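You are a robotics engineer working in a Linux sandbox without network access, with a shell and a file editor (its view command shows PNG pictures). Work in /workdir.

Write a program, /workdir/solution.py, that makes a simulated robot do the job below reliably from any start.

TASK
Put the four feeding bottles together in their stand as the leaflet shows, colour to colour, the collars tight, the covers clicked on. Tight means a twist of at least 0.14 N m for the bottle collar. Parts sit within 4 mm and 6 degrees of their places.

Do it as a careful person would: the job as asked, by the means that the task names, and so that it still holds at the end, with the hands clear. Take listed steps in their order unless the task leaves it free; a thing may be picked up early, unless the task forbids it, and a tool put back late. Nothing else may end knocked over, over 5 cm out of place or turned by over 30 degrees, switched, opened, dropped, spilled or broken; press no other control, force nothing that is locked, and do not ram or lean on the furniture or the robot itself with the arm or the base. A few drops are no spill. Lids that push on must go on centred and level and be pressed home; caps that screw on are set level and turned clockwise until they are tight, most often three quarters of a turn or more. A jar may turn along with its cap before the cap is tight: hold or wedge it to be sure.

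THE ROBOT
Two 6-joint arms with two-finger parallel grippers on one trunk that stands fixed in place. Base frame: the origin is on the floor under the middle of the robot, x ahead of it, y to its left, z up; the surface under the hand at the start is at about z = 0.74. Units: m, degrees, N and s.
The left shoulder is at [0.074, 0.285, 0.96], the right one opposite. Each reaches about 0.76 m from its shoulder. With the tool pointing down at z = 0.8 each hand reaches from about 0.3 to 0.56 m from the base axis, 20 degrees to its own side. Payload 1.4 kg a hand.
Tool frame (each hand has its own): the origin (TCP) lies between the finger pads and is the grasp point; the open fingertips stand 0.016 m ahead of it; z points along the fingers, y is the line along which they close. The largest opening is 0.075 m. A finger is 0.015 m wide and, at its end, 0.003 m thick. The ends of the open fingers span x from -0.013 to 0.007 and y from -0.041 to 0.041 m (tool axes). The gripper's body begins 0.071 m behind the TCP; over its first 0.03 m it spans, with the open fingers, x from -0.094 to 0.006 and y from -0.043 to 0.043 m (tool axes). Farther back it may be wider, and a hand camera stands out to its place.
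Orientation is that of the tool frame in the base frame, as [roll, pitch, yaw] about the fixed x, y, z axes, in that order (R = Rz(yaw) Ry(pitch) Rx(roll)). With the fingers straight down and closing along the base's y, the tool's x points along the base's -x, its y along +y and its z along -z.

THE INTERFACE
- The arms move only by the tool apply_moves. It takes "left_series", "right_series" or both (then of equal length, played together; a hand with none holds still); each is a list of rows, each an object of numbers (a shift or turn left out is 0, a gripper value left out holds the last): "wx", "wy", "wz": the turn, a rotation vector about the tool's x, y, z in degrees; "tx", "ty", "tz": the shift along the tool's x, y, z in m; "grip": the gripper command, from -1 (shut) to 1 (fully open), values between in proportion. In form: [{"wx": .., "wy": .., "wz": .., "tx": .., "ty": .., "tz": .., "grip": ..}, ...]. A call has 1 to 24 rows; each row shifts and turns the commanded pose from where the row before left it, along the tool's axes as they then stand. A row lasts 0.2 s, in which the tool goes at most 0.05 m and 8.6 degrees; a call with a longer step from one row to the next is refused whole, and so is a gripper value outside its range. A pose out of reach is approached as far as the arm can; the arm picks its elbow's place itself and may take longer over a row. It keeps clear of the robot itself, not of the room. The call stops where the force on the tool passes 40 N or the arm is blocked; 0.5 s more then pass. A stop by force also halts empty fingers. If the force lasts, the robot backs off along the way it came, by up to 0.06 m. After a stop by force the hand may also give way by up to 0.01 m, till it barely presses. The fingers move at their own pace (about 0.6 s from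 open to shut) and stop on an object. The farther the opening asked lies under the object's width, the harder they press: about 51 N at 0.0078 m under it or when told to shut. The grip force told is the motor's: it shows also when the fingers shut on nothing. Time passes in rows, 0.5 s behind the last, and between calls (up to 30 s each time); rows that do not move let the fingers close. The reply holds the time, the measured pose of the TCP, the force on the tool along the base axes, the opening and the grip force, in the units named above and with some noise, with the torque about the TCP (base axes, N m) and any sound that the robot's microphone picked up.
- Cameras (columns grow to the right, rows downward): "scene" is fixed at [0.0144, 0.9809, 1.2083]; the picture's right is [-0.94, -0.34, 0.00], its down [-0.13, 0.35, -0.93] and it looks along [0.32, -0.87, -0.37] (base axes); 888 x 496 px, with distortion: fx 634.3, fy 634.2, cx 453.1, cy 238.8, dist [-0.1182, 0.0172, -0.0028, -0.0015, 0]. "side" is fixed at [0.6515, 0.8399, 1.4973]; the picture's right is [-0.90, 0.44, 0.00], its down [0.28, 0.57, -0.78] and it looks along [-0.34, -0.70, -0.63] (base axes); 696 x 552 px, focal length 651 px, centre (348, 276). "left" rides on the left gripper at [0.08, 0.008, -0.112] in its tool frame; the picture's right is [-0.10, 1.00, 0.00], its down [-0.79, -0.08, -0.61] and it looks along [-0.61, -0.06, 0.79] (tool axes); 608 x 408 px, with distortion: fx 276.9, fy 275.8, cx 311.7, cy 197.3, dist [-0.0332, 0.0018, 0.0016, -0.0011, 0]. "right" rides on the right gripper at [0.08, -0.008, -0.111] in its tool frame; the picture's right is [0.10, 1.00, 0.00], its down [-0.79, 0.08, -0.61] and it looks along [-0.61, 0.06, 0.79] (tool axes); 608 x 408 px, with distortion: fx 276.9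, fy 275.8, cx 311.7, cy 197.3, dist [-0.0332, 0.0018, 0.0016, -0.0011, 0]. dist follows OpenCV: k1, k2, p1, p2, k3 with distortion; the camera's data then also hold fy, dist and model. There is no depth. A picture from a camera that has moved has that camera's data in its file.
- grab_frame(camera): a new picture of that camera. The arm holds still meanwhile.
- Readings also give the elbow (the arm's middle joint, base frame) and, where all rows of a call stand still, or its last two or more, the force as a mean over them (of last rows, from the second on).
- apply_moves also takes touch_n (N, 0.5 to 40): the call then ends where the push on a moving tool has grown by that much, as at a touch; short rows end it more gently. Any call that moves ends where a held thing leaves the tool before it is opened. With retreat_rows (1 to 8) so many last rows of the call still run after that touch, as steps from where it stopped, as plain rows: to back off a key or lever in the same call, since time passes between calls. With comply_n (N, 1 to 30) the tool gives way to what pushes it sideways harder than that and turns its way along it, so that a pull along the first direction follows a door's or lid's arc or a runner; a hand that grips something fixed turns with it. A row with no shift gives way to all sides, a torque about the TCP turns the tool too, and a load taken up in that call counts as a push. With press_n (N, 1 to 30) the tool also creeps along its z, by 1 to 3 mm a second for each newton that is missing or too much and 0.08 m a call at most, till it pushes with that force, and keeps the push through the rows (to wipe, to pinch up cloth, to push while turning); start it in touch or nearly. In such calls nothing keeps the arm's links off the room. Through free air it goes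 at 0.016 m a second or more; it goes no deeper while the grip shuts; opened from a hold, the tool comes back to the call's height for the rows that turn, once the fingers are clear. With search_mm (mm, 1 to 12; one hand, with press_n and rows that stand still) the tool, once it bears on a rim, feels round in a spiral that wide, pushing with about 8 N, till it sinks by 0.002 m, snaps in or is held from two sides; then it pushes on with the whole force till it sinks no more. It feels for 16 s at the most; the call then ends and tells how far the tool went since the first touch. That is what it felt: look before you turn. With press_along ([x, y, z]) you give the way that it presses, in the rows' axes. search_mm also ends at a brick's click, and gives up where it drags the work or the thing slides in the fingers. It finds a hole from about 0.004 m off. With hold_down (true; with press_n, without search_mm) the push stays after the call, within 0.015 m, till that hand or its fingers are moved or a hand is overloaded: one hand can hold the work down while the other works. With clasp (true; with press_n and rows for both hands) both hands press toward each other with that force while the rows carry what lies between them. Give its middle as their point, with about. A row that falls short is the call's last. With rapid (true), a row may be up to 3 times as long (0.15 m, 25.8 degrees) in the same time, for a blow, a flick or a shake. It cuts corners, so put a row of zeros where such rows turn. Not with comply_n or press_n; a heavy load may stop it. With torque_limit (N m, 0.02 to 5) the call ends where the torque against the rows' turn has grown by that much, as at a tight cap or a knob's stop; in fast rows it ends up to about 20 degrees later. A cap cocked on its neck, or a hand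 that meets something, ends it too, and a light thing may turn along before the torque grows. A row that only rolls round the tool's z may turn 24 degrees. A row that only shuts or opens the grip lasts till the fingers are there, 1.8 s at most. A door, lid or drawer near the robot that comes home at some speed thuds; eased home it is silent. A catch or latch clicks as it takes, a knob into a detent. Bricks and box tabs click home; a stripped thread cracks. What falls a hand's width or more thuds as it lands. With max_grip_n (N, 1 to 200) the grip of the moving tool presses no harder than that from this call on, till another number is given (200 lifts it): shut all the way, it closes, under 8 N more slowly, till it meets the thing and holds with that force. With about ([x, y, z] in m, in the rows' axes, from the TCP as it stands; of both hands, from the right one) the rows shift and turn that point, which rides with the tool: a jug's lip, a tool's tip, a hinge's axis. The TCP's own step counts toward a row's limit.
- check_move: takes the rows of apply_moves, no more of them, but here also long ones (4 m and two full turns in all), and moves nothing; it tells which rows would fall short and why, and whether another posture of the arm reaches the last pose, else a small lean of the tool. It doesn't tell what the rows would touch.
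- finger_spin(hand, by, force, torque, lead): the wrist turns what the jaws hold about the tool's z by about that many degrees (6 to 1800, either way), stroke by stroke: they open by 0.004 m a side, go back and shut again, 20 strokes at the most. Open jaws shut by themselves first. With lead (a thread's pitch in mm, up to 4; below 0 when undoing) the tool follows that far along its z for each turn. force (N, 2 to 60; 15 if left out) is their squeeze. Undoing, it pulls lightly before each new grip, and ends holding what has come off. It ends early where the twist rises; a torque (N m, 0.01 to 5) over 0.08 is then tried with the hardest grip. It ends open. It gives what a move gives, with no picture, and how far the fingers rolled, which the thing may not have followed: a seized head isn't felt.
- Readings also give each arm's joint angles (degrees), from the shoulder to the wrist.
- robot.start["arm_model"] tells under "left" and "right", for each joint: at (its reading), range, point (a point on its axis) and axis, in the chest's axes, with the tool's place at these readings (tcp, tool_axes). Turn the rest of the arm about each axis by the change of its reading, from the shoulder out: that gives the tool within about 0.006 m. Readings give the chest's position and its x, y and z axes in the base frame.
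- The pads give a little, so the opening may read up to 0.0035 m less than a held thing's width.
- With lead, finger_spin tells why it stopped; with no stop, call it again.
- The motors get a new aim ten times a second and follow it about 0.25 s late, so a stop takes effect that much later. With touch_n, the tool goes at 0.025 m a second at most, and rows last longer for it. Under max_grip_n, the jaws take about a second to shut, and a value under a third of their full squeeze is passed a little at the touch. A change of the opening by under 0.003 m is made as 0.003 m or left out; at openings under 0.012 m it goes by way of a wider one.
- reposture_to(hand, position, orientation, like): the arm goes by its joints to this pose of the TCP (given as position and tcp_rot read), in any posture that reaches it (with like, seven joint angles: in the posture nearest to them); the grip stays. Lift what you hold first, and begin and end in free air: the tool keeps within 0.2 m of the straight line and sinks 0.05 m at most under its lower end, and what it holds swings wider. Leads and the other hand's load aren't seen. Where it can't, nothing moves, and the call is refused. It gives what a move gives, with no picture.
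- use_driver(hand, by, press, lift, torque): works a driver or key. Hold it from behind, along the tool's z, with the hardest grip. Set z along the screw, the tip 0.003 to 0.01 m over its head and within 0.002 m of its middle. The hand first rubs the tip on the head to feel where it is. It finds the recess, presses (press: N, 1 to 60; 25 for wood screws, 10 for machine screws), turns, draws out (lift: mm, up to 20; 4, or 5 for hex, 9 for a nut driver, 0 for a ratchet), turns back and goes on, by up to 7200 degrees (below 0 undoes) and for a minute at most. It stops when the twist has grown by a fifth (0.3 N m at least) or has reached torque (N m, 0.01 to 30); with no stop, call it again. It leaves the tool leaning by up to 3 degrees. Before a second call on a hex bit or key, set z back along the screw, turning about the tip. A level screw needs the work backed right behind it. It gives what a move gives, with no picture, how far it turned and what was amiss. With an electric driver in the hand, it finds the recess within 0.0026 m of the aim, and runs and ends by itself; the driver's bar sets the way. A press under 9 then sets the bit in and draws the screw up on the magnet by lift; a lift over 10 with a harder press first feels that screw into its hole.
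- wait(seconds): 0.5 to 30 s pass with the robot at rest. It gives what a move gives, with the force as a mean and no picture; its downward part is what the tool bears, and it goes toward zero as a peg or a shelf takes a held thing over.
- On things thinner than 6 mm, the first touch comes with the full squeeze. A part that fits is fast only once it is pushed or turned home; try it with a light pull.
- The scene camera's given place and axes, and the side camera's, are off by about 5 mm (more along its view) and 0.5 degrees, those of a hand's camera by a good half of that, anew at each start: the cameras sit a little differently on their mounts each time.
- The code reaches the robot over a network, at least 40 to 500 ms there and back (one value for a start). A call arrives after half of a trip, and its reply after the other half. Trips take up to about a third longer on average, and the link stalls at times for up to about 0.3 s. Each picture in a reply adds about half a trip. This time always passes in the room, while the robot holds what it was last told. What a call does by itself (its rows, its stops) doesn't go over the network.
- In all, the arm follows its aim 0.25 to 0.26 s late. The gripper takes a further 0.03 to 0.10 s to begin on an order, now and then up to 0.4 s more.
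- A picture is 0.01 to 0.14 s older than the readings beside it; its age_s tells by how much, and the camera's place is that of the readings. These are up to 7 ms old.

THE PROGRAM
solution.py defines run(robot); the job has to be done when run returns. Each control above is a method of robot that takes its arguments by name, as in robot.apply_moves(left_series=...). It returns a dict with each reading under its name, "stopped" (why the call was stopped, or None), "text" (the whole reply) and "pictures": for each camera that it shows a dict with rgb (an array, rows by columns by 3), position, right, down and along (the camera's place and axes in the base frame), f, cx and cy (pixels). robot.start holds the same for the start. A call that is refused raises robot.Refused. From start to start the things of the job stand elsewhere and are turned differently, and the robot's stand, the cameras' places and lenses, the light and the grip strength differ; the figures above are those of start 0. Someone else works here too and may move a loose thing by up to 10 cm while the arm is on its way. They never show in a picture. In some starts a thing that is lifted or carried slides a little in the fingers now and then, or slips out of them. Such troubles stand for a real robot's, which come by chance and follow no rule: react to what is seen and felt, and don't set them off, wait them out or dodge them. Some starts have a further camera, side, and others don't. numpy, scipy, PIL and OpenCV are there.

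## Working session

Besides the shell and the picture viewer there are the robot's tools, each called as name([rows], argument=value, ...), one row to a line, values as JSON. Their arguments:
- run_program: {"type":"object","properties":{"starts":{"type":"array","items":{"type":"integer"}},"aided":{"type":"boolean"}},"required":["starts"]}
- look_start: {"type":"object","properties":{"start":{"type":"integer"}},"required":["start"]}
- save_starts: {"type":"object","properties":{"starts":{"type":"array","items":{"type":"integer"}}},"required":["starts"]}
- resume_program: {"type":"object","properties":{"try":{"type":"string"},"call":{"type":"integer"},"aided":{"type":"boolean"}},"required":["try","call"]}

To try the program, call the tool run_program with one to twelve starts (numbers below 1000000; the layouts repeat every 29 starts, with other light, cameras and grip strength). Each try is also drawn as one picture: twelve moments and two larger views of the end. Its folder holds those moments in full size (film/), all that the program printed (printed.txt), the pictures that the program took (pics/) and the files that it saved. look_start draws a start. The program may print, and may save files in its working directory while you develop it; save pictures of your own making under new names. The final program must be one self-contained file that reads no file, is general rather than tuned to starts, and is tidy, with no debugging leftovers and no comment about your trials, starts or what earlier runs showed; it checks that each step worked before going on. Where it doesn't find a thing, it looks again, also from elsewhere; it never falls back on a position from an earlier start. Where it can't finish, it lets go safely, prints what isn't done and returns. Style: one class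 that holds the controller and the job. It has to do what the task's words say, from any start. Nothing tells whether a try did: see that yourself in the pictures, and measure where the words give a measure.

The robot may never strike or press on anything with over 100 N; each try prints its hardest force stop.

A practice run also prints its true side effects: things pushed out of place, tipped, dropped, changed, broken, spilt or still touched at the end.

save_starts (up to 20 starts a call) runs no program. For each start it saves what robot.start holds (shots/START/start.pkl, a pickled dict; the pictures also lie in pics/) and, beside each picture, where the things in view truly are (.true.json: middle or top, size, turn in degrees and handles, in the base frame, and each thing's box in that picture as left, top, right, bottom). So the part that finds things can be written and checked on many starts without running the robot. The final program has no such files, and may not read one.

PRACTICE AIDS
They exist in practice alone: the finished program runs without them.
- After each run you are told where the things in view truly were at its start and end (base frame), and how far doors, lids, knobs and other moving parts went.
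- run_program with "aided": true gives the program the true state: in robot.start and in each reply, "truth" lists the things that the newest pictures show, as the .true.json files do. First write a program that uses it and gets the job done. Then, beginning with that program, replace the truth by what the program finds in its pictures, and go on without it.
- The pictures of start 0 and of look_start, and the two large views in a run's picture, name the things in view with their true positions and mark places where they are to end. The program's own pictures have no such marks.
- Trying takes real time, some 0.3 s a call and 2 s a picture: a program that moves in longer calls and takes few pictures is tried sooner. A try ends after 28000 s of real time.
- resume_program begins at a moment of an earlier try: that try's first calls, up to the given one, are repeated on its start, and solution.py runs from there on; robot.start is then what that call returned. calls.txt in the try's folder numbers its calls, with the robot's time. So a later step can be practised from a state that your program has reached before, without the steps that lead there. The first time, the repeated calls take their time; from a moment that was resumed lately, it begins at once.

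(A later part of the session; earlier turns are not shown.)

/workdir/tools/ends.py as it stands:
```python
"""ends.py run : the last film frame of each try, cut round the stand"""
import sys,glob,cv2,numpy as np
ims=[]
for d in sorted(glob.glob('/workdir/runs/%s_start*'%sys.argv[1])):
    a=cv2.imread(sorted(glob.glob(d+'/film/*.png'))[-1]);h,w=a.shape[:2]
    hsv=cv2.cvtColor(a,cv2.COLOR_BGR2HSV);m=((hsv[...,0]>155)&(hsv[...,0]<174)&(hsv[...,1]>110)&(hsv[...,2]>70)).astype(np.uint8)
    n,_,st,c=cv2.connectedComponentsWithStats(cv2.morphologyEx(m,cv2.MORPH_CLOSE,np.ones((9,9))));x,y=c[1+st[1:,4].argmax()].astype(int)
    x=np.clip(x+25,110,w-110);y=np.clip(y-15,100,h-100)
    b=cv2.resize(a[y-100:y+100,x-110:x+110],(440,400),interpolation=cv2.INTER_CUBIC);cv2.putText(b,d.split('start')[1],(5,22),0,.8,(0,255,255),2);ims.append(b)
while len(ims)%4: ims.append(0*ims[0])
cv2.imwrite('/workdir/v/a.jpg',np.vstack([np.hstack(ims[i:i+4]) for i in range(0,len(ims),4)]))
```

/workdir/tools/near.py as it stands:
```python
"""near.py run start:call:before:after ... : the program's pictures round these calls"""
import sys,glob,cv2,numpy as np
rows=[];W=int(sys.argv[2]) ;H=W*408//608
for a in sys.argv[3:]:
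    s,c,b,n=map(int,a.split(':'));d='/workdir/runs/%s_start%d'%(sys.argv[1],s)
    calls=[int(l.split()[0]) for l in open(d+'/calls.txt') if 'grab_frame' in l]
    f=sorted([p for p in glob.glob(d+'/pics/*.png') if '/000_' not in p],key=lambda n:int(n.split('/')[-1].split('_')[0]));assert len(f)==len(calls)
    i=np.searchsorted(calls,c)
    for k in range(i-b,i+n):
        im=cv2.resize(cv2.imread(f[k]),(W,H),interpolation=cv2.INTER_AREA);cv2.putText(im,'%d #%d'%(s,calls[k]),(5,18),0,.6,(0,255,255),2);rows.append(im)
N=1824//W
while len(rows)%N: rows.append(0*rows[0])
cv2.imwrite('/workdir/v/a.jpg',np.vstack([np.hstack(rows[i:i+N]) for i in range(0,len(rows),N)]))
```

View /workdir/v/a.jpg

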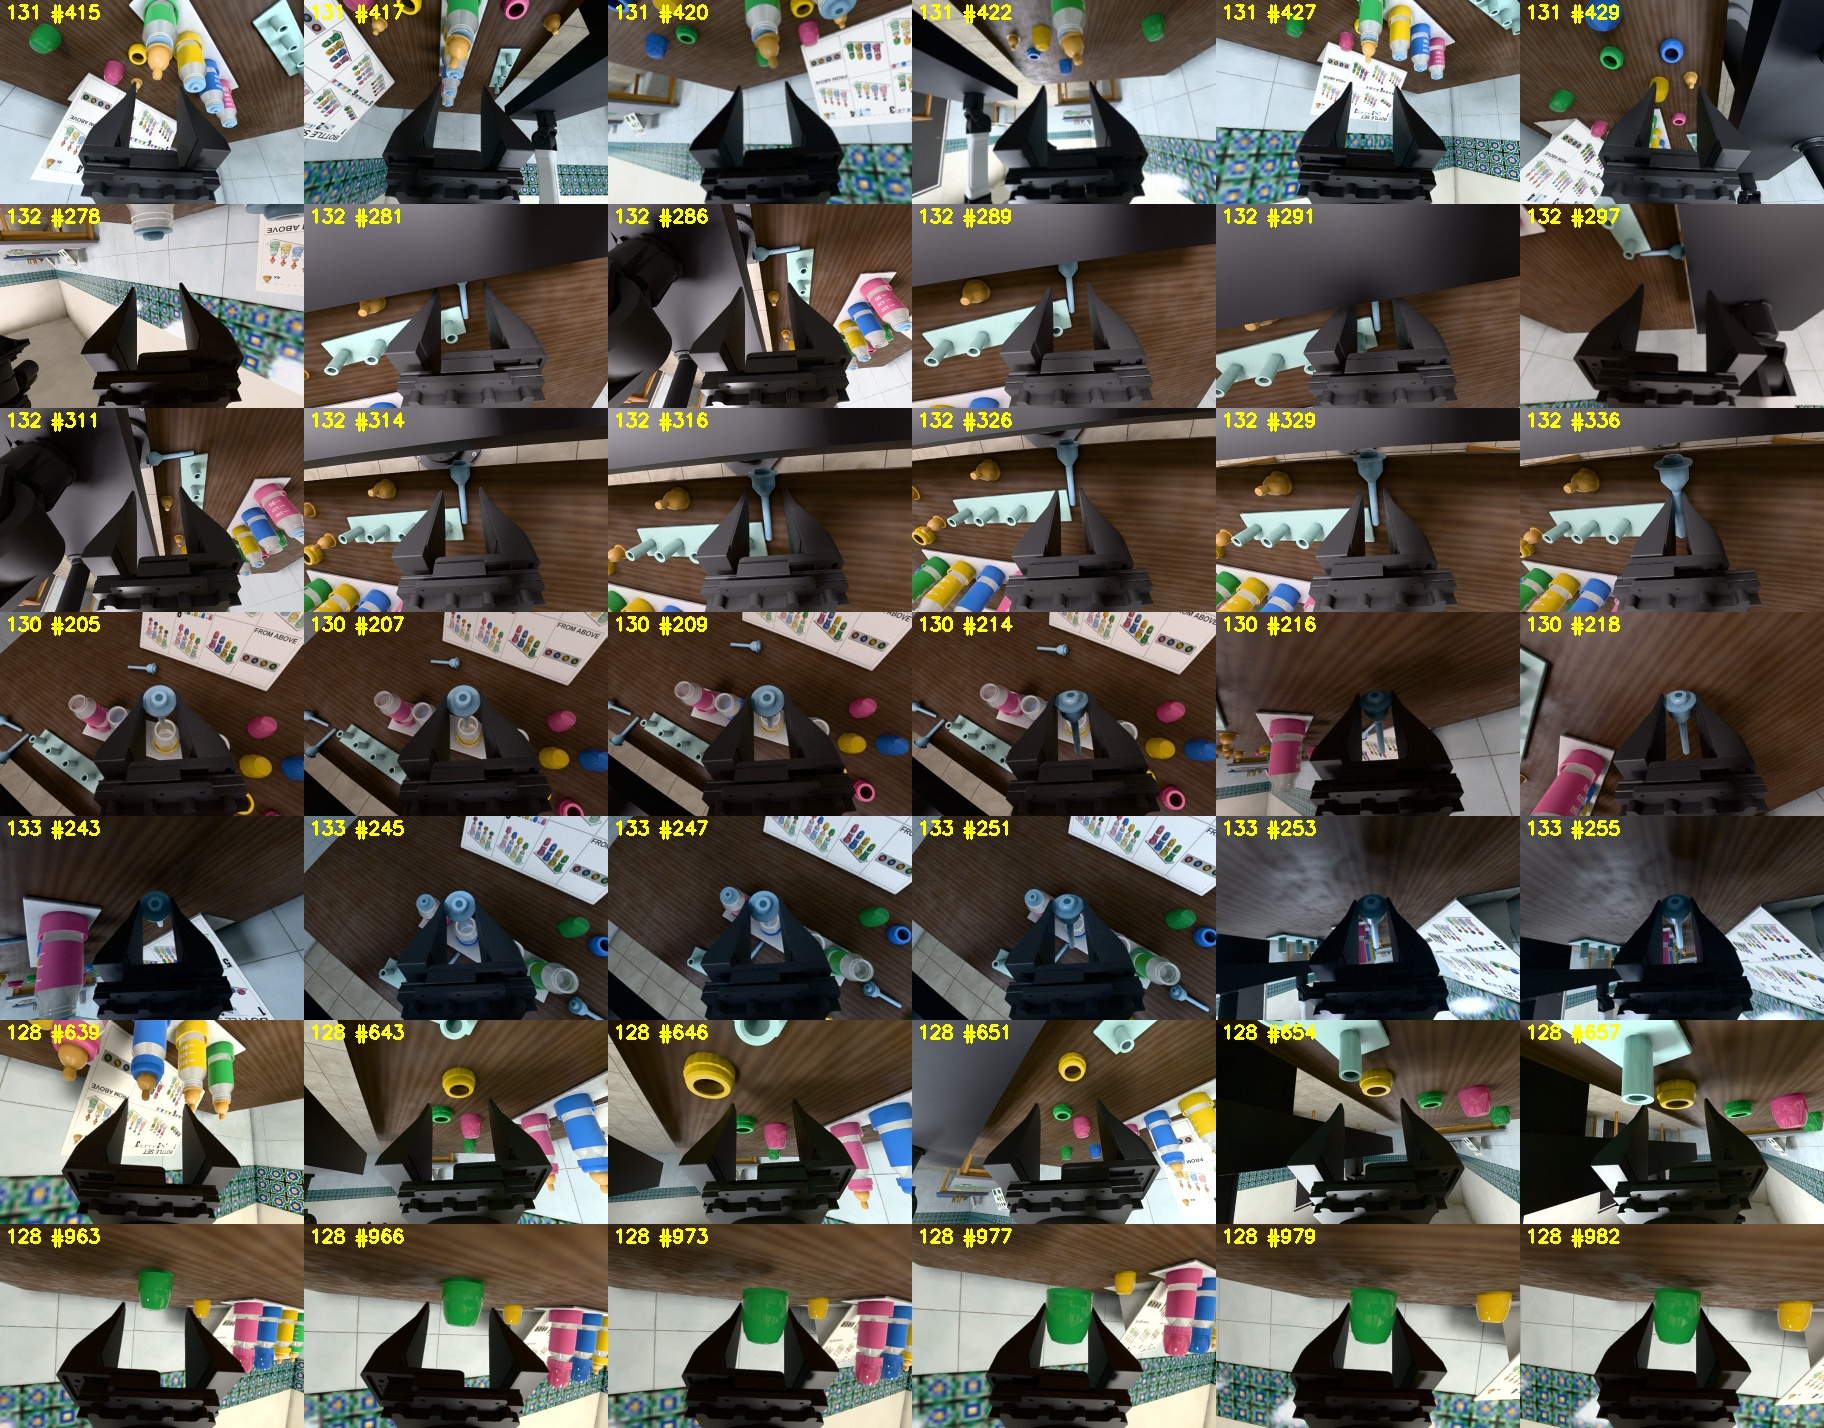

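run_program(starts=[139,140,141,142,143,144,145,146,147,148,149,150])

```text
start 139: the program ran to its end; ended at 1509 s after 1073 calls; force stops 0; side effects: none; picture: runs/047_start139/film.png
truly, at the start (base frame, m): bottle stand middle [0.477, 0.151, 0.758], turned -90.0 degrees; feeding bottle middle [0.529, 0.523, 0.802], turned -73.0 degrees; vent tube middle [0.34, 0.415, 0.751], turned 103.0 degrees; latex teat middle [0.258, 0.004, 0.76], turned -67.0 degrees; feeding bottle middle [0.687, 0.304, 0.802], turned 7.0 degrees; vent tube middle [0.457, 0.467, 0.751], turned -166.0 degrees; latex teat middle [0.275, -0.141, 0.76], turned -70.0 degrees; feeding bottle middle [0.618, 0.214, 0.802], turned -46.0 degrees; vent tube middle [0.288, 0.129, 0.751], turned 80.0 degrees; latex teat middle [0.251, 0.219, 0.76], turned -57.0 degrees; feeding bottle middle [0.368, 0.572, 0.802], turned -100.0 degrees; vent tube middle [0.374, 0.178, 0.754], turned 113.0 degrees; latex teat middle [0.672, -0.316, 0.76], turned -138.0 degrees; bottle collar middle [0.602, 0.077, 0.75], turned 117.0 degrees; teat cover middle [0.603, -0.228, 0.765], turned -111.0 degrees; bottle collar middle [0.4, -0.138, 0.75], turned 0.0 degrees
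truly, at the end (base frame, m): bottle stand middle [0.478, 0.15, 0.758], turned -90.0 degrees; feeding bottle middle [0.482, 0.284, 0.81], turned 55.0 degrees; vent tube middle [0.483, 0.196, 0.831], turned 42.0 degrees; latex teat middle [0.483, 0.196, 0.894], turned -104.0 degrees; feeding bottle middle [0.483, 0.195, 0.81], turned -95.0 degrees; vent tube middle [0.483, 0.284, 0.831], turned -27.0 degrees; latex teat middle [0.483, 0.106, 0.894], turned -127.0 degrees; feeding bottle middle [0.483, 0.106, 0.81], turned -155.0 degrees; vent tube middle [0.481, 0.014, 0.831], turned -91.0 degrees; latex teat middle [0.483, 0.284, 0.894], turned -44.0 degrees; feeding bottle middle [0.482, 0.015, 0.81], turned -8.0 degrees; vent tube middle [0.483, 0.106, 0.831], turned 3.0 degrees; latex teat middle [0.482, 0.015, 0.894], turned 105.0 degrees; bottle collar middle [0.482, 0.284, 0.87], turned -125.0 degrees; teat cover middle [0.482, 0.284, 0.896], turned -21.0 degrees; bottle collar middle [0.483, 0.195, 0.87], turned 136.0 degrees
All four bottles are put together.

start 140: the program ran to its end; ended at 1709 s after 988 calls; force stops 0; side effects: none; picture: runs/047_start140/film.png
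truly, at the start (base frame, m): bottle stand middle [0.452, 0.109, 0.758], turned -91.0 degrees; feeding bottle middle [0.603, 0.31, 0.802], turned -121.0 degrees; vent tube middle [0.261, 0.189, 0.751], turned -157.0 degrees; latex teat middle [0.669, 0.114, 0.76], turned -170.0 degrees; feeding bottle middle [0.484, 0.447, 0.802], turned -68.0 degrees; vent tube middle [0.371, 0.279, 0.751], turned -123.0 degrees; latex teat middle [0.512, -0.126, 0.76], turned -18.0 degrees; feeding bottle middle [0.506, 0.366, 0.802], turned 6.0 degrees; vent tube middle [0.382, 0.047, 0.755], turned -110.0 degrees; latex teat middle [0.371, -0.257, 0.76], turned -178.0 degrees; feeding bottle middle [0.391, 0.463, 0.802], turned -141.0 degrees; vent tube middle [0.315, 0.372, 0.755], turned -167.0 degrees; latex teat middle [0.317, -0.266, 0.76], turned -14.0 degrees; bottle collar middle [0.453, -0.321, 0.75], turned -122.0 degrees; teat cover middle [0.55, 0.116, 0.765], turned 45.0 degrees; bottle collar middle [0.575, -0.394, 0.75], turned -62.0 degrees
truly, at the end (base frame, m): bottle stand middle [0.451, 0.109, 0.758], turned -91.0 degrees; feeding bottle middle [0.458, 0.244, 0.81], turned 114.0 degrees; vent tube middle [0.454, 0.065, 0.831], turned 47.0 degrees; latex teat middle [0.457, 0.244, 0.894], turned 105.0 degrees; feeding bottle middle [0.456, 0.154, 0.81], turned 77.0 degrees; vent tube middle [0.456, 0.154, 0.831], turned 158.0 degrees; latex teat middle [0.456, 0.154, 0.894], turned -98.0 degrees; feeding bottle middle [0.454, 0.065, 0.81], turned -80.0 degrees; vent tube middle [0.453, -0.027, 0.831], turned 35.0 degrees; latex teat middle [0.455, 0.065, 0.894], turned 85.0 degrees; feeding bottle middle [0.453, -0.026, 0.81], turned 55.0 degrees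; vent tube middle [0.457, 0.244, 0.831], turned -84.0 degrees; latex teat middle [0.453, -0.027, 0.894], turned -154.0 degrees; bottle collar middle [0.458, 0.244, 0.87], turned 37.0 degrees; teat cover middle [0.458, 0.244, 0.896], turned 105.0 degrees; bottle collar middle [0.456, 0.154, 0.87], turned 64.0 degrees
The collar for the pink ring: it is not where it was.
The collar for the blue ring: the teat does not sit in its place.
All four bottles are put together.

start 141: the program ran to its end; ended at 1949 s after 1002 calls; force stops 0; side effects: none; picture: runs/047_start141/film.png
truly, at the start (base frame, m): bottle stand middle [0.426, 0.0, 0.758], turned -90.0 degrees; feeding bottle middle [0.45, 0.281, 0.802], turned 106.0 degrees; vent tube middle [0.575, 0.14, 0.751], turned 86.0 degrees; latex teat middle [0.515, 0.075, 0.76], turned 179.0 degrees; feeding bottle middle [0.582, 0.274, 0.802], turned -105.0 degrees; vent tube middle [0.315, 0.212, 0.751], turned 175.0 degrees; latex teat middle [0.261, -0.239, 0.76], turned -38.0 degrees; feeding bottle middle [0.232, 0.336, 0.802], turned 80.0 degrees; vent tube middle [0.3, 0.131, 0.751], turned 12.0 degrees; latex teat middle [0.328, -0.037, 0.76], turned 142.0 degrees; feeding bottle middle [0.428, 0.433, 0.802], turned 61.0 degrees; vent tube middle [0.274, 0.196, 0.755], turned -9.0 degrees; latex teat middle [0.34, -0.206, 0.76], turned -62.0 degrees; bottle collar middle [0.232, -0.032, 0.75], turned -72.0 degrees; teat cover middle [0.578, -0.132, 0.765], turned -93.0 degrees; bottle collar middle [0.383, -0.559, 0.75], turned 48.0 degrees
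truly, at the end (base frame, m): bottle stand middle [0.426, 0.0, 0.758], turned -90.0 degrees; feeding bottle middle [0.429, 0.135, 0.81], turned -2.0 degrees; vent tube middle [0.43, -0.136, 0.831], turned -63.0 degrees; latex teat middle [0.43, 0.134, 0.894], turned 142.0 degrees; feeding bottle middle [0.43, 0.046, 0.81], turned 141.0 degrees; vent tube middle [0.43, -0.045, 0.831], turned -48.0 degrees; latex teat middle [0.43, -0.136, 0.894], turned 93.0 degrees; feeding bottle middle [0.43, -0.045, 0.81], turned 1.0 degrees; vent tube middle [0.429, 0.046, 0.831], turned 36.0 degrees; latex teat middle [0.429, 0.046, 0.894], turned 95.0 degrees; feeding bottle middle [0.43, -0.135, 0.81], turned -119.0 degrees; vent tube middle [0.43, 0.134, 0.831], turned -92.0 degrees; latex teat middle [0.43, -0.045, 0.894], turned -155.0 degrees; bottle collar middle [0.429, 0.135, 0.87], turned 139.0 degrees; teat cover middle [0.429, 0.135, 0.896], turned -94.0 degrees; bottle collar middle [0.43, 0.046, 0.87], turned -115.0 degrees
The teat for the yellow ring: the teat does not sit in its place.
All four bottles are put together.

start 142: the program ran to its end; ended at 1657 s after 1063 calls; force stops 0; side effects: none; picture: runs/047_start142/film.png
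truly, at the start (base frame, m): bottle stand middle [0.477, -0.053, 0.758], turned 122.0 degrees; feeding bottle middle [0.468, 0.242, 0.802], turned 69.0 degrees; vent tube middle [0.259, 0.366, 0.751], turned 108.0 degrees; latex teat middle [0.233, -0.274, 0.76], turned -158.0 degrees; feeding bottle middle [0.384, 0.205, 0.802], turned 152.0 degrees; vent tube middle [0.428, 0.446, 0.751], turned 139.0 degrees; latex teat middle [0.222, -0.069, 0.76], turned -70.0 degrees; feeding bottle middle [0.379, 0.357, 0.802], turned 161.0 degrees; vent tube middle [0.196, 0.018, 0.749], turned -2.0 degrees; latex teat middle [0.468, -0.364, 0.76], turned -66.0 degrees; feeding bottle middle [0.516, 0.344, 0.802], turned 69.0 degrees; vent tube middle [0.204, 0.096, 0.751], turned -14.0 degrees; latex teat middle [0.47, -0.561, 0.76], turned -109.0 degrees; bottle collar middle [0.425, -0.434, 0.75], turned 168.0 degrees; teat cover middle [0.281, -0.151, 0.765], turned 37.0 degrees; bottle collar middle [0.484, -0.281, 0.75], turned -85.0 degrees
truly, at the end (base frame, m): bottle stand middle [0.477, -0.053, 0.758], turned 122.0 degrees; feeding bottle middle [0.545, -0.169, 0.81], turned -120.0 degrees; vent tube middle [0.452, -0.017, 0.831], turned -32.0 degrees; latex teat middle [0.452, -0.017, 0.894], turned 164.0 degrees; feeding bottle middle [0.497, -0.093, 0.81], turned 23.0 degrees; vent tube middle [0.403, 0.062, 0.831], turned -15.0 degrees; latex teat middle [0.403, 0.062, 0.894], turned -120.0 degrees; feeding bottle middle [0.451, -0.017, 0.81], turned 21.0 degrees; vent tube middle [0.545, -0.168, 0.831], turned -152.0 degrees; latex teat middle [0.497, -0.092, 0.894], turned -127.0 degrees; feeding bottle middle [0.403, 0.061, 0.81], turned -89.0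 degrees; vent tube middle [0.497, -0.092, 0.831], turned 44.0 degrees; latex teat middle [0.544, -0.168, 0.894], turned 45.0 degrees; bottle collar middle [0.545, -0.169, 0.87], turned -146.0 degrees; teat cover middle [0.545, -0.169, 0.896], turned -66.0 degrees; bottle collar middle [0.497, -0.093, 0.87], turned 27.0 degrees
The teat for the blue ring: the teat does not sit in its place.
The teat for the pink ring: it is not where it was.
The teat for the pink ring: the teat does not sit in its place.
All four bottles are put together.

start 143: the program ran to its end; ended at 1553 s after 1031 calls; force stops 0; side effects: none; picture: runs/047_start143/film.png
truly, at the start (base frame, m): bottle stand middle [0.429, 0.05, 0.758], turned -89.0 degrees; feeding bottle middle [0.592, 0.158, 0.802], turned -168.0 degrees; vent tube middle [0.265, 0.247, 0.755], turned 81.0 degrees; latex teat middle [0.337, 0.169, 0.76], turned -38.0 degrees; feeding bottle middle [0.574, 0.43, 0.802], turned 154.0 degrees; vent tube middle [0.34, 0.449, 0.751], turned 47.0 degrees; latex teat middle [0.231, -0.122, 0.76], turned 6.0 degrees; feeding bottle middle [0.438, 0.306, 0.802], turned -137.0 degrees; vent tube middle [0.331, -0.038, 0.751], turned 18.0 degrees; latex teat middle [0.552, -0.046, 0.76], turned -71.0 degrees; feeding bottle middle [0.256, 0.44, 0.802], turned 30.0 degrees; vent tube middle [0.541, 0.072, 0.751], turned -26.0 degrees; latex teat middle [0.285, 0.024, 0.76], turned 133.0 degrees; bottle collar middle [0.399, -0.334, 0.75], turned -120.0 degrees; teat cover middle [0.502, -0.458, 0.765], turned -172.0 degrees; bottle collar middle [0.29, -0.213, 0.75], turned -22.0 degrees
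truly, at the end (base frame, m): bottle stand middle [0.431, 0.049, 0.758], turned -89.0 degrees; feeding bottle middle [0.432, 0.184, 0.81], turned 58.0 degrees; vent tube middle [0.435, 0.094, 0.831], turned -14.0 degrees; latex teat middle [0.432, 0.183, 0.894], turned -144.0 degrees; feeding bottle middle [0.434, 0.094, 0.81], turned -37.0 degrees; vent tube middle [0.432, 0.184, 0.831], turned -32.0 degrees; latex teat middle [0.437, -0.086, 0.894], turned -103.0 degrees; feeding bottle middle [0.436, 0.006, 0.81], turned 15.0 degrees; vent tube middle [0.437, -0.086, 0.831], turned -63.0 degrees; latex teat middle [0.436, 0.006, 0.894], turned -12.0 degrees; feeding bottle middle [0.437, -0.086, 0.81], turned -160.0 degrees; vent tube middle [0.436, 0.006, 0.831], turned -88.0 degrees; latex teat middle [0.435, 0.094, 0.894], turned 52.0 degrees; bottle collar middle [0.432, 0.184, 0.87], turned 48.0 degrees; teat cover middle [0.432, 0.184, 0.896], turned -121.0 degrees; bottle collar middle [0.434, 0.094, 0.87], turned 97.0 degrees
The vent for the yellow ring: it does not show in the fingers.
The teat for the yellow ring: the teat does not sit in its place.
All four bottles are put together.

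start 144: the program ran to its end; ended at 1620 s after 1049 calls; force stops 2, the hardest at 40 N; side effects: none; picture: runs/047_start144/film.png
truly, at the start (base frame, m): bottle stand middle [0.426, 0.15, 0.758], turned -90.0 degrees; feeding bottle middle [0.554, 0.29, 0.802], turned 84.0 degrees; vent tube middle [0.363, 0.415, 0.751], turned 161.0 degrees; latex teat middle [0.338, -0.018, 0.76], turned -172.0 degrees; feeding bottle middle [0.586, 0.572, 0.802], turned 159.0 degrees; vent tube middle [0.492, 0.398, 0.751], turned 40.0 degrees; latex teat middle [0.325, -0.216, 0.76], turned 89.0 degrees; feeding bottle middle [0.533, 0.072, 0.802], turned -9.0 degrees; vent tube middle [0.22, 0.22, 0.755], turned -19.0 degrees; latex teat middle [0.328, 0.06, 0.76], turned 4.0 degrees; feeding bottle middle [0.459, 0.553, 0.802], turned 172.0 degrees; vent tube middle [0.322, 0.142, 0.751], turned -139.0 degrees; latex teat middle [0.639, -0.12, 0.76], turned 59.0 degrees; bottle collar middle [0.237, -0.156, 0.75], turned -117.0 degrees; teat cover middle [0.539, -0.069, 0.765], turned 44.0 degrees; bottle collar middle [0.267, -0.045, 0.75], turned -63.0 degrees
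truly, at the end (base frame, m): bottle stand middle [0.426, 0.15, 0.758], turned -90.0 degrees; feeding bottle middle [0.431, 0.285, 0.81], turned -31.0 degrees; vent tube middle [0.43, 0.194, 0.831], turned 19.0 degrees; latex teat middle [0.43, 0.194, 0.894], turned 113.0 degrees; feeding bottle middle [0.43, 0.194, 0.81], turned 19.0 degrees; vent tube middle [0.431, 0.286, 0.831], turned 17.0 degrees; latex teat middle [0.43, 0.016, 0.894], turned -76.0 degrees; feeding bottle middle [0.43, 0.106, 0.81], turned -129.0 degrees; vent tube middle [0.43, 0.107, 0.831], turned -64.0 degrees; latex teat middle [0.431, 0.286, 0.894], turned -11.0 degrees; feeding bottle middle [0.43, 0.016, 0.81], turned -33.0 degrees; vent tube middle [0.431, 0.016, 0.831], turned 123.0 degrees; latex teat middle [0.43, 0.107, 0.894], turned -3.0 degrees; bottle collar middle [0.431, 0.285, 0.87], turned 179.0 degrees; teat cover middle [0.431, 0.285, 0.896], turned 54.0 degrees; bottle collar middle [0.43, 0.194, 0.87], turned 56.0 degrees
The vent for the yellow ring: the left hand does not get to its place.
The vent for the yellow ring: the left hand does not get to its place.
The vent for the yellow ring: the left arm was stopped: stopped in row 2 (left hand): the force on the tool passed its limit at 40 N (the readings are from after the stop); the commanded pose is now the measured one.
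The vent for the yellow ring: the left hand does not get to its place.
The vent for the yellow ring: the left hand does not get to its place.
The vent for the yellow ring: the left arm was stopped: stopped in row 2 (left hand): the force on the tool passed its limit at 40 N (the readings are from after the stop); the commanded pose is now the measured one.
All four bottles are put together.

start 145: the program ran to its end; ended at 1836 s after 1049 calls; force stops 0; side effects: none; picture: runs/047_start145/film.png
truly, at the start (base frame, m): bottle stand middle [0.485, 0.007, 0.758], turned 92.0 degrees; feeding bottle middle [0.377, 0.393, 0.802], turned 113.0 degrees; vent tube middle [0.35, 0.144, 0.751], turned 105.0 degrees; latex teat middle [0.261, -0.043, 0.76], turned -26.0 degrees; feeding bottle middle [0.267, 0.358, 0.802], turned 8.0 degrees; vent tube middle [0.261, 0.285, 0.755], turned -76.0 degrees; latex teat middle [0.266, -0.214, 0.76], turned -95.0 degrees; feeding bottle middle [0.33, 0.531, 0.802], turned 142.0 degrees; vent tube middle [0.315, 0.022, 0.751], turned -99.0 degrees; latex teat middle [0.255, -0.343, 0.76], turned -34.0 degrees; feeding bottle middle [0.578, 0.316, 0.802], turned 16.0 degrees; vent tube middle [0.218, 0.085, 0.751], turned -172.0 degrees; latex teat middle [0.429, -0.444, 0.76], turned -121.0 degrees; bottle collar middle [0.461, -0.371, 0.75], turned 150.0 degrees; teat cover middle [0.522, -0.462, 0.765], turned -146.0 degrees; bottle collar middle [0.592, -0.362, 0.75], turned -1.0 degrees
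truly, at the end (base frame, m): bottle stand middle [0.488, 0.007, 0.758], turned 92.0 degrees; feeding bottle middle [0.489, -0.128, 0.81], turned 139.0 degrees; vent tube middle [0.482, 0.052, 0.831], turned 58.0 degrees; latex teat middle [0.478, 0.143, 0.894], turned 171.0 degrees; feeding bottle middle [0.486, -0.037, 0.81], turned -44.0 degrees; vent tube middle [0.478, 0.144, 0.831], turned -50.0 degrees; latex teat middle [0.482, 0.053, 0.894], turned -149.0 degrees; feeding bottle middle [0.483, 0.053, 0.81], turned -60.0 degrees; vent tube middle [0.49, -0.128, 0.831], turned -126.0 degrees; latex teat middle [0.486, -0.037, 0.894], turned 14.0 degrees; feeding bottle middle [0.478, 0.143, 0.81], turned 147.0 degrees; vent tube middle [0.486, -0.037, 0.831], turned 26.0 degrees; latex teat middle [0.489, -0.128, 0.894], turned 84.0 degrees; bottle collar middle [0.489, -0.128, 0.87], turned 165.0 degrees; teat cover middle [0.489, -0.128, 0.896], turned -107.0 degrees; bottle collar middle [0.486, -0.037, 0.87], turned 138.0 degrees
The vent for the blue ring: the right arm was stopped: it is out of reach.
The teat for the blue ring: it is not where it was.
All four bottles are put together.

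start 146: the program ran to its end; ended at 1718 s after 1001 calls; force stops 0; side effects: none; picture: runs/047_start146/film.png
truly, at the start (base frame, m): bottle stand middle [0.426, -0.05, 0.758], turned -90.0 degrees; feeding bottle middle [0.639, 0.338, 0.802], turned -96.0 degrees; vent tube middle [0.211, 0.203, 0.75], turned 123.0 degrees; latex teat middle [0.279, -0.457, 0.76], turned 91.0 degrees; feeding bottle middle [0.609, 0.069, 0.802], turned 44.0 degrees; vent tube middle [0.556, -0.009, 0.751], turned 95.0 degrees; latex teat middle [0.315, -0.388, 0.76], turned -75.0 degrees; feeding bottle middle [0.46, 0.459, 0.802], turned 23.0 degrees; vent tube middle [0.551, 0.047, 0.751], turned -105.0 degrees; latex teat middle [0.277, -0.291, 0.76], turned 6.0 degrees; feeding bottle middle [0.48, 0.2, 0.802], turned 110.0 degrees; vent tube middle [0.195, -0.168, 0.751], turned 176.0 degrees; latex teat middle [0.406, -0.595, 0.76], turned -59.0 degrees; bottle collar middle [0.28, -0.205, 0.75], turned 126.0 degrees; teat cover middle [0.618, -0.181, 0.765], turned 101.0 degrees; bottle collar middle [0.464, -0.293, 0.75], turned 1.0 degrees
truly, at the end (base frame, m): bottle stand middle [0.426, -0.051, 0.758], turned -90.0 degrees; feeding bottle middle [0.431, 0.085, 0.81], turned 107.0 degrees; vent tube middle [0.43, 0.084, 0.831], turned -83.0 degrees; latex teat middle [0.43, -0.097, 0.894], turned 57.0 degrees; feeding bottle middle [0.431, -0.006, 0.81], turned -64.0 degrees; vent tube middle [0.43, -0.096, 0.831], turned -90.0 degrees; latex teat middle [0.432, -0.006, 0.894], turned -54.0 degrees; feeding bottle middle [0.431, -0.096, 0.81], turned -169.0 degrees; vent tube middle [0.431, -0.006, 0.831], turned -103.0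 degrees; latex teat middle [0.43, 0.084, 0.894], turned -70.0 degrees; feeding bottle middle [0.43, -0.187, 0.81], turned -42.0 degrees; vent tube middle [0.43, -0.187, 0.831], turned -108.0 degrees; latex teat middle [0.43, -0.187, 0.894], turned -172.0 degrees; bottle collar middle [0.431, 0.085, 0.87], turned -142.0 degrees; teat cover middle [0.431, 0.085, 0.896], turned 122.0 degrees; bottle collar middle [0.431, -0.006, 0.87], turned 103.0 degrees
The bottle for the pink ring: it does not show in the fingers.
All four bottles are put together.

start 147: the program ran to its end; ended at 1682 s after 1086 calls; force stops 0; side effects: none; picture: runs/047_start147/film.png
truly, at the start (base frame, m): bottle stand middle [0.487, 0.067, 0.758], turned -83.0 degrees; feeding bottle middle [0.496, 0.523, 0.802], turned 11.0 degrees; vent tube middle [0.357, 0.058, 0.751], turned 148.0 degrees; latex teat middle [0.385, 0.278, 0.76], turned -90.0 degrees; feeding bottle middle [0.431, 0.349, 0.802], turned 82.0 degrees; vent tube middle [0.357, 0.339, 0.751], turned -147.0 degrees; latex teat middle [0.562, -0.152, 0.76], turned 174.0 degrees; feeding bottle middle [0.61, 0.367, 0.802], turned -27.0 degrees; vent tube middle [0.658, 0.285, 0.751], turned -93.0 degrees; latex teat middle [0.303, -0.374, 0.76], turned -10.0 degrees; feeding bottle middle [0.374, 0.444, 0.802], turned -87.0 degrees; vent tube middle [0.613, 0.006, 0.751], turned 68.0 degrees; latex teat middle [0.742, -0.168, 0.76], turned -61.0 degrees; bottle collar middle [0.387, -0.264, 0.75], turned 88.0 degrees; teat cover middle [0.637, -0.125, 0.765], turned 1.0 degrees; bottle collar middle [0.281, -0.186, 0.75], turned 100.0 degrees
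truly, at the end (base frame, m): bottle stand middle [0.487, 0.067, 0.758], turned -83.0 degrees; feeding bottle middle [0.476, 0.202, 0.81], turned 112.0 degrees; vent tube middle [0.506, -0.068, 0.831], turned -54.0 degrees; latex teat middle [0.476, 0.202, 0.894], turned 118.0 degrees; feeding bottle middle [0.487, 0.113, 0.81], turned -92.0 degrees; vent tube middle [0.476, 0.202, 0.831], turned -61.0 degrees; latex teat middle [0.487, 0.114, 0.894], turned 106.0 degrees; feeding bottle middle [0.497, 0.022, 0.81], turned 149.0 degrees; vent tube middle [0.487, 0.113, 0.831], turned 61.0 degrees; latex teat middle [0.506, -0.068, 0.894], turned -151.0 degrees; feeding bottle middle [0.507, -0.067, 0.81], turned 90.0 degrees; vent tube middle [0.497, 0.022, 0.831], turned -14.0 degrees; latex teat middle [0.497, 0.022, 0.894], turned 163.0 degrees; bottle collar middle [0.476, 0.202, 0.87], turned 177.0 degrees; teat cover middle [0.476, 0.202, 0.896], turned 30.0 degrees; bottle collar middle [0.487, 0.113, 0.87], turned -105.0 degrees
The teat for the blue ring: the teat does not sit in its place.
The teat for the blue ring: it is not where it was.
The teat for the yellow ring: the teat does not sit in its place.
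All four bottles are put together.

start 148: the program ran to its end; ended at 1535 s after 1020 calls; force stops 0; side effects: none; picture: runs/047_start148/film.png
truly, at the start (base frame, m): bottle stand middle [0.44, 0.038, 0.758], turned -88.0 degrees; feeding bottle middle [0.325, 0.442, 0.802], turned 176.0 degrees; vent tube middle [0.421, 0.356, 0.751], turned -65.0 degrees; latex teat middle [0.543, 0.109, 0.76], turned 129.0 degrees; feeding bottle middle [0.479, 0.531, 0.802], turned -6.0 degrees; vent tube middle [0.326, 0.188, 0.755], turned -34.0 degrees; latex teat middle [0.555, -0.149, 0.76], turned 66.0 degrees; feeding bottle middle [0.568, 0.184, 0.802], turned 39.0 degrees; vent tube middle [0.267, 0.356, 0.751], turned -49.0 degrees; latex teat middle [0.337, 0.009, 0.76], turned 25.0 degrees; feeding bottle middle [0.565, 0.337, 0.802], turned 174.0 degrees; vent tube middle [0.244, 0.217, 0.755], turned -61.0 degrees; latex teat middle [0.663, -0.146, 0.76], turned 168.0 degrees; bottle collar middle [0.345, -0.258, 0.75], turned -89.0 degrees; teat cover middle [0.476, -0.214, 0.765], turned -95.0 degrees; bottle collar middle [0.346, -0.398, 0.75], turned -3.0 degrees
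truly, at the end (base frame, m): bottle stand middle [0.441, 0.039, 0.758], turned -88.0 degrees; feeding bottle middle [0.44, 0.174, 0.81], turned -45.0 degrees; vent tube middle [0.442, 0.083, 0.831], turned 27.0 degrees; latex teat middle [0.44, 0.174, 0.894], turned 86.0 degrees; feeding bottle middle [0.443, 0.083, 0.81], turned 135.0 degrees; vent tube middle [0.448, -0.098, 0.831], turned -11.0 degrees; latex teat middle [0.448, -0.098, 0.894], turned -68.0 degrees; feeding bottle middle [0.447, -0.005, 0.81], turned -74.0 degrees; vent tube middle [0.44, 0.174, 0.831], turned 17.0 degrees; latex teat middle [0.442, 0.082, 0.894], turned -66.0 degrees; feeding bottle middle [0.448, -0.097, 0.81], turned -98.0 degrees; vent tube middle [0.447, -0.005, 0.831], turned -45.0 degrees; latex teat middle [0.447, -0.005, 0.894], turned 101.0 degrees; bottle collar middle [0.44, 0.174, 0.87], turned 31.0 degrees; teat cover middle [0.44, 0.174, 0.896], turned -96.0 degrees; bottle collar middle [0.443, 0.083, 0.87], turned -158.0 degrees
The bottle for the green ring: the left hand does not get to its place.
The teat for the pink ring: it is not where it was.
All four bottles are put together.

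start 149: the program ran to its end; ended at 1630 s after 1056 calls; force stops 0; side effects: none; picture: runs/047_start149/film.png
truly, at the start (base frame, m): bottle stand middle [0.475, 0.048, 0.758], turned 85.0 degrees; feeding bottle middle [0.423, 0.34, 0.802], turned 147.0 degrees; vent tube middle [0.314, 0.307, 0.755], turned -169.0 degrees; latex teat middle [0.298, -0.019, 0.76], turned 8.0 degrees; feeding bottle middle [0.638, 0.328, 0.802], turned 178.0 degrees; vent tube middle [0.584, 0.373, 0.751], turned 168.0 degrees; latex teat middle [0.356, -0.018, 0.76], turned 115.0 degrees; feeding bottle middle [0.592, 0.078, 0.802], turned -161.0 degrees; vent tube middle [0.342, 0.44, 0.751], turned 96.0 degrees; latex teat middle [0.634, -0.043, 0.76], turned 110.0 degrees; feeding bottle middle [0.471, 0.465, 0.802], turned 157.0 degrees; vent tube middle [0.602, 0.244, 0.751], turned -141.0 degrees; latex teat middle [0.272, -0.307, 0.76], turned -76.0 degrees; bottle collar middle [0.389, -0.295, 0.75], turned -82.0 degrees; teat cover middle [0.511, -0.197, 0.765], turned -14.0 degrees; bottle collar middle [0.323, -0.128, 0.75], turned 128.0 degrees
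truly, at the end (base frame, m): bottle stand middle [0.476, 0.047, 0.758], turned 85.0 degrees; feeding bottle middle [0.461, -0.086, 0.81], turned -33.0 degrees; vent tube middle [0.468, 0.004, 0.831], turned -122.0 degrees; latex teat middle [0.482, 0.182, 0.894], turned -77.0 degrees; feeding bottle middle [0.468, 0.004, 0.81], turned -42.0 degrees; vent tube middle [0.474, 0.093, 0.831], turned 5.0 degrees; latex teat middle [0.474, 0.094, 0.894], turned 81.0 degrees; feeding bottle middle [0.474, 0.093, 0.81], turned 144.0 degrees; vent tube middle [0.482, 0.182, 0.831], turned -91.0 degrees; latex teat middle [0.469, 0.004, 0.894], turned -60.0 degrees; feeding bottle middle [0.483, 0.182, 0.81], turned -65.0 degrees; vent tube middle [0.461, -0.086, 0.831], turned -42.0 degrees; latex teat middle [0.461, -0.086, 0.894], turned -157.0 degrees; bottle collar middle [0.461, -0.086, 0.87], turned 13.0 degrees; teat cover middle [0.461, -0.086, 0.896], turned -4.0 degrees; bottle collar middle [0.468, 0.004, 0.87], turned 178.0 degrees
The vent for the pink ring: the hand cannot put it there.
The teat for the blue ring: the teat does not sit in its place.
All four bottles are put together.

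start 150: the program ran to its end; ended at 1834 s after 1003 calls; force stops 0; side effects: none; picture: runs/047_start150/film.png
truly, at the start (base frame, m): bottle stand middle [0.488, -0.082, 0.758], turned -89.0 degrees; feeding bottle middle [0.521, 0.233, 0.802], turned -94.0 degrees; vent tube middle [0.344, 0.439, 0.751], turned -16.0 degrees; latex teat middle [0.397, -0.048, 0.76], turned -60.0 degrees; feeding bottle middle [0.452, 0.322, 0.802], turned -93.0 degrees; vent tube middle [0.232, -0.004, 0.745], turned 94.0 degrees; latex teat middle [0.434, -0.312, 0.76], turned -32.0 degrees; feeding bottle middle [0.56, 0.446, 0.802], turned 127.0 degrees; vent tube middle [0.423, 0.228, 0.751], turned -145.0 degrees; latex teat middle [0.397, -0.174, 0.76], turned 9.0 degrees; feeding bottle middle [0.618, 0.358, 0.802], turned -30.0 degrees; vent tube middle [0.294, 0.041, 0.751], turned 85.0 degrees; latex teat middle [0.296, -0.071, 0.76], turned 5.0 degrees; bottle collar middle [0.513, -0.501, 0.75], turned 14.0 degrees; teat cover middle [0.612, 0.078, 0.765], turned -10.0 degrees; bottle collar middle [0.599, -0.037, 0.75], turned -84.0 degrees
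truly, at the end (base frame, m): bottle stand middle [0.489, -0.082, 0.758], turned -89.0 degrees; feeding bottle middle [0.492, 0.054, 0.81], turned 85.0 degrees; vent tube middle [0.492, 0.054, 0.831], turned -86.0 degrees; latex teat middle [0.493, 0.054, 0.894], turned 171.0 degrees; feeding bottle middle [0.493, -0.036, 0.81], turned 15.0 degrees; vent tube middle [0.495, -0.216, 0.831], turned -90.0 degrees; latex teat middle [0.495, -0.217, 0.894], turned -171.0 degrees; feeding bottle middle [0.494, -0.127, 0.81], turned 31.0 degrees; vent tube middle [0.493, -0.037, 0.831], turned -72.0 degrees; latex teat middle [0.494, -0.127, 0.894], turned -23.0 degrees; feeding bottle middle [0.496, -0.217, 0.81], turned -140.0 degrees; vent tube middle [0.493, -0.127, 0.831], turned 68.0 degrees; latex teat middle [0.493, -0.037, 0.894], turned -151.0 degrees; bottle collar middle [0.492, 0.054, 0.87], turned 93.0 degrees; teat cover middle [0.492, 0.054, 0.896], turned 9.0 degrees; bottle collar middle [0.493, -0.036, 0.87], turned -144.0 degrees
The teat for the green ring: the teat does not sit in its place.
All four bottles are put together.
```

```bash
cd /workdir; python3 tools/ends.py 047; cp v/a.jpg v/b.jpg; grep wait runs/047_start144/calls.txt | awk '{print $1}' | tr '\n' ' '; c=$(grep wait runs/047_start144/calls.txt | head -1 | awk '{print $1}'); python3 tools/near.py 047 304 144:$c:3:33; cat src/e_move.py
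```

```text
293 295 306 308 315 317 328 330 341 343 350 352 
    # ------------------------------------------------------------ keeping clear

    def balls(self, hand, q, gap, load=None):
        """Balls (x, y, z, radius) that fill the arm, the hand and a held part, for each set of joint angles."""
        points, tool = true_arm(hand, self.arms[hand].state, q)
        local = [HAND]
        for z, near, far, thick in FINGER:
            radius = thick / 2
            for x in np.linspace(near + radius, far - radius, 3 if z > -0.05 else 4):
                local.append([[x, side * (gap / 2 + radius), z, radius] for side in (1, -1)])
        if load:
            for radius, low, high in HULLS[load.kind]:
                heights = np.linspace(low, high, 2 + int((high - low) / max(radius, 0.012)))
                heights = np.clip(heights, min(low + radius * 0.6, high), max(high - radius * 0.6, low))
                local.append([[*(load.foot + height * load.axis), radius * 1.1] for height in heights])
        local = np.concatenate(local)
        links = ARM[:, :4] @ points - ARM[:, 4:5] * wrist_axis(tool, q)[..., None, :]
        return np.concatenate([carry(tool, local[:, :3]), links], -2), np.r_[local[:, 3], ARM[:, 5]]

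    def clearance(self, hand, q, other_q, gap, load=None, skip=()):
        """The least distance of the arm from the other arm and everything else, for each set of joint angles."""
        centres, radii = self.balls(hand, q, gap, load)
        low, high = centres.min((0, 1)) - 0.12, centres.max((0, 1)) + 0.12
        room = centres[..., 2] - TABLE + 0.003  # the table's height is known better than the rest
        things = [(part.kind, part.foot, part.axis) for part in self.parts
                  if part.known and not part.hand and not any(part is other for other in skip)]
        for kind, foot, axis in things + self.posts:
            if (low - 0.06 < foot).all() and (foot < high + 0.06).all():
                near = norm(centres - foot) < 0.2
                offsets = centres[near] - foot
                along = offsets @ axis
                out = norm(offsets - along[:, None] * axis)
                for radius, start, end in HULLS[kind]:
                    beyond = np.stack([out - radius, np.maximum(start - along, along - end)], -1)
                    room[near] = np.minimum(room[near], outside_by(beyond))
        for box in self.fixtures():
            room = np.minimum(room, from_box(centres, *box))
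        others, sizes = self.balls(other_hand(hand), other_q, FULL_GAP)
        for centre, size in zip(others, sizes):
            if size > 0.01 and (low < centre).all() and (centre < high).all():
                room = np.minimum(room, norm(centres - centre) - size - 0.01)
        return np.minimum((room - radii).min(-1), self.room_from_body(hand, q))

    def room_from_body(self, hand, q):
        """How far the camera and the gripper keep from the robot's body as the robot reckons, by its readings."""
        centres = carry(forward(q)[1], GUARDS[:, :3])
        trunk = from_box(centres + arm_base(hand), *self.boxes["robot"]) - GUARDS[:, 3]
        return np.minimum(trunk.min(-1), norm(centres[..., 0, :]) - 0.105)

    def headroom(self, hand, q):
        """How far the arm and its load keep above any loose part, wherever that may have been put."""
        centres, radii = self.balls(hand, q, self.gap(hand), self.arms[hand].held)
        bottles = any(part.kind == "bottle" and not part.fitted and not part.hand for part in self.parts)
        return (centres[..., 2] - radii).min(-1) - TABLE - (0.135 if bottles else 0.065)

    def costs(self, hand, poses, ways, gap, skip=()):
        """How awkward each pose is, with the straight way out of it; infinite where it can't be used."""
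        cost = np.full(poses.shape[:-2], np.inf)
        rough = inverse(shifted(poses, -arm_base(hand)))
        usable = ((rough > JOINT_LOW - 5 * DEG) & (rough < JOINT_HIGH + 5 * DEG)).all(-1) & (poses[..., 2, 2] < 0.2)
        ways = np.broadcast_to(ways, cost.shape + (3,))[usable]
        path = shifted(poses[usable][:, None], np.array([[0], [0.2], [0.55], [1]]) * ways[:, None])
        if len(path):
            q = self.solve(hand, path)
            margin = np.minimum(q - JOINT_LOW, JOINT_HIGH - q).min(1)
            each = 2 * np.exp(-margin / (6 * DEG)).sum(1) + 0.3 * np.abs(q[:, 0, 4])
            each += 4 * np.exp(-margin[:, 2] / (7 * DEG))  # a straight elbow leaves no reach for corrections
            each[margin.min(1) < 1.5 * DEG] = np.inf
            for k, weight in enumerate((1.0, 0.7, 0.7, 0.7)):
                left = np.isfinite(each)
                if left.any():
                    room = self.clearance(hand, q[left, k], parked(other_hand(hand)), gap, skip=skip)
                    each[left] += weight * (3 * np.exp(-room / 0.004) + 0.5 * np.exp(-room / 0.015))
                    each[left] += np.select([room > 0.002, room > -0.003], [0, TIGHT_SPOT], np.inf)
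            cost[usable] = each
        return cost

    def route(self, hand, goal):
        """Joint angles to pass on a free way to the goal."""
        start, given = self.joints(hand), (self.joints(other_hand(hand)), self.gap(hand), self.arms[hand].held)
        ends = self.clearance(hand, np.array([start, goal]), *given)

        def safety(path):
            """The share of the wanted margin that a path keeps; near its ends less margin is wanted."""
            q = np.concatenate([np.linspace(a, b, 2 + int(np.abs(b - a).max() / (2.5 * DEG)))
                                for a, b in zip(path, path[1:])])
            tcp, room = forward(q)[1][:, :3, 3], self.clearance(hand, q, *given)
            away = norm(tcp - tcp[[0, -1], None])
            shares = (room + 0.003 - np.minimum(ends, 0.01)[:, None]) / (0.3 * away + 1e-6)
            aside = norm((tcp - tcp[[0, -1], None])[..., :2]).min(0)
            low = (self.headroom(hand, q) < 0) & (aside > 0.08)
            return min(np.maximum(shares.max(0), room / 0.03).min(), 1 - 0.4 * low.any())

        def raised(q, rise):
            pose = forward(q)[1]
            pose = shifted(pose, rise * (UP - 0.4 * heading(q[0])))
            return np.clip(inverse(pose), JOINT_LOW, JOINT_HIGH)

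        paths = [[start, raised(start, up), raised(goal, down), goal]
                 for up in (0, 0.05, 0.1, 0.16, 0.22) for down in (0, 0.05, 0.1, 0.16, 0.22)]
        for _ in range(150):
            path = paths[self.random.integers(25)]
            via = raised((start + goal) / 2 + self.random.normal(0, 15 * DEG, 6), self.random.uniform(0, 0.25))
            paths.append(path[:2] + [via] + path[2:])
        best, safest = 0.15, None
        for tried, path in enumerate(sorted(paths, key=lambda path: norm(np.diff(path, axis=0)).sum())):
            share = safety(path)
            if share > best:
                best, safest = share, path
            if best >= 1 - tried / 150:
                break
        if safest is None:
            raise RuntimeError(f"the {hand} arm has no free way")
        return safest

    # ------------------------------------------------------------ moving

    def call(self, name, **arguments):
        self.reply = getattr(self.robot, name)(**arguments)
        self.heard += str(self.reply.get("heard") or "")
        return self.reply["stopped"] or ("it is out of reach" if "out of reach" in self.reply["text"] else None)

    def play(self, hand, path, leads=None, **options):
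        """Moves through joint readings, aiming ahead by friction's lag and by the leads that a push needs.

        Returns why the robot stopped early, if it did.
        """
        arm = self.arms[hand]
        aims = [arm.aim]
        for q, lead in zip(path, np.zeros(len(path)) if leads is None else leads):
            full = np.sign(q - arm.q) * JOINT_LAG
            arm.q, arm.lag = q, full + (arm.lag - full) * np.exp(-np.abs(q - arm.q) / (0.2 * DEG))
            aims.extend(steps_between(aims[-1], forward(q + arm.lag + lead)[1], 0.049, 8.5 * DEG))
        arm.aim, steps = aims[-1], np.linalg.inv(aims[:-1]) @ aims[1:]
        rows = [dict(zip(("tx", "ty", "tz", "wx", "wy", "wz"), row.tolist()))
                for row in np.c_[steps[:, :3, 3], rotation_vector(steps[:, :3, :3]) / DEG]]
        if norm(steps[-1, :3, 3]) > 0.012:
            rows.append({"tx": 0.0})  # time for the arm to catch up
        for first in range(0, len(rows), 24):
            if stopped := self.call("apply_moves", **{hand + "_series": rows[first:first + 24]}, **options):
                break
        if stopped or leads is None:  # most of a miss is put down to friction, the rest to the aim
            lag = np.clip(arm.lag + 0.75 * (arm.q - self.joints(hand)), -1.5 * JOINT_LAG, 1.5 * JOINT_LAG)
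            arm.q, arm.lag = self.joints(hand), lag * (not stopped)
            arm.aim = forward(arm.q + arm.lag)[1]
        return stopped

    def go(self, hand, path):
        """Moves through free air. If something holds the soft arm up, it goes back the way it came."""
        arm = self.arms[hand]
        start, end = arm.q, forward(path[-1])[1]
        if stopped := self.play(hand, path) or "leant" in self.reply["text"] and "it is blocked":
            self.knocks += "force" in stopped or "blocked" in stopped
            raise RuntimeError(f"the {hand} arm was stopped: {stopped}")
        if norm((end - read_pose(self.reply, hand))[:3, 3]) > 0.028:
            arm.q, arm.aim = path[-1], end
            self.play(hand, [*path[-2::-1], start])
            raise RuntimeError(f"the {hand} arm has not arrived")

    def glide(self, hand, pose, step=0.025):
        """Moves straight to a true pose."""
        start, end = forward(np.array([self.arms[hand].q, self.solve(hand, pose)]))[1]
        self.go(hand, np.clip(inverse(steps_between(start, end, step, 6 * DEG)), JOINT_LOW + DEG, JOINT_HIGH - DEG))

    def rise(self, hand, height):
        self.glide(hand, shifted(self.tool(hand), height * UP))

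    def bear(self, hand, poses, point, forces, way=-UP, **options):
        """Moves through true poses while a point of the tool pushes that way with these forces."""
        q = self.solve(hand, np.broadcast_to(poses, (len(forces), 4, 4)))
        return self.play(hand, q, yielding(q, point, np.c_[forces] * way), **options)

    def ease(self, hand):
        """Takes the push off a hand without moving it."""
        self.arms[hand].q, self.arms[hand].lag = self.joints(hand), np.zeros(6)
        self.play(hand, [self.joints(hand)])

    def miss(self, hand, pose, point=PINCH):
        """How far a point of the tool is from where that pose has it, and by what angle the tool is off."""
        tool = self.tool(hand)
        return (pose - tool)[:3] @ np.r_[point, 1], norm(rotation_vector(pose[:3, :3] @ tool[:3, :3].T))

    def settle(self, hand, pose, within=0.001, point=PINCH):
        """Repeats a straight move till the soft joints have got there, and backs off if something holds them up."""
        shifts = []
        for _ in range(7):
            shift, angle = self.miss(hand, pose, point)
            if norm(shift) < within and angle < 0.5 * DEG + 5 * within:
                break
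            if norm(shift) * sum(shift @ old > 0.6 * old @ old for old in shifts[-2:]) > 0.009:
                self.glide(hand, shifted(self.tool(hand), -2 * shift))
                raise RuntimeError(f"the {hand} hand does not get to its place")
            swinging = len(shifts) > 1 and shift @ shifts[-1] < -0.5 * shifts[-1] @ shifts[-1]
            shifts.append(shift)
            self.glide(hand, between(self.tool(hand), pose, 0.5 if swinging else 1))

    def travel(self, hand, q):
        """Goes to these joint angles by a free way."""
        corners, path = self.route(hand, q), []
        for start, goal in zip(corners, corners[1:]):
            fine = np.linspace(start, goal, 200)
            poses = forward(fine)[1]
            steps = np.linalg.inv(poses[:-1]) @ poses[1:]
            rows = np.cumsum(np.maximum(norm(steps[:, :3, 3]) / 0.042,
                                        norm(rotation_vector(steps[:, :3, :3])) / (7.5 * DEG)))
            if rows[-1] > 0.01:
                count = int(rows[-1]) + 1
                path.extend(fine[1:][np.searchsorted(rows, np.arange(1, count + 1) / count * rows[-1] - 1e-9)])
        if path:
            self.go(hand, path)

    def set_gap(self, hand, gap, force=200):
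        grip = float(np.clip(2 * gap / FULL_GAP - 1, -1, 1))
        self.call("apply_moves", **{hand + "_series": [{"grip": grip}]}, max_grip_n=force)

    def park(self, hand):
        if norm(parked(hand) - self.joints(hand)) > 10 * DEG:
            self.travel(hand, parked(hand))
```

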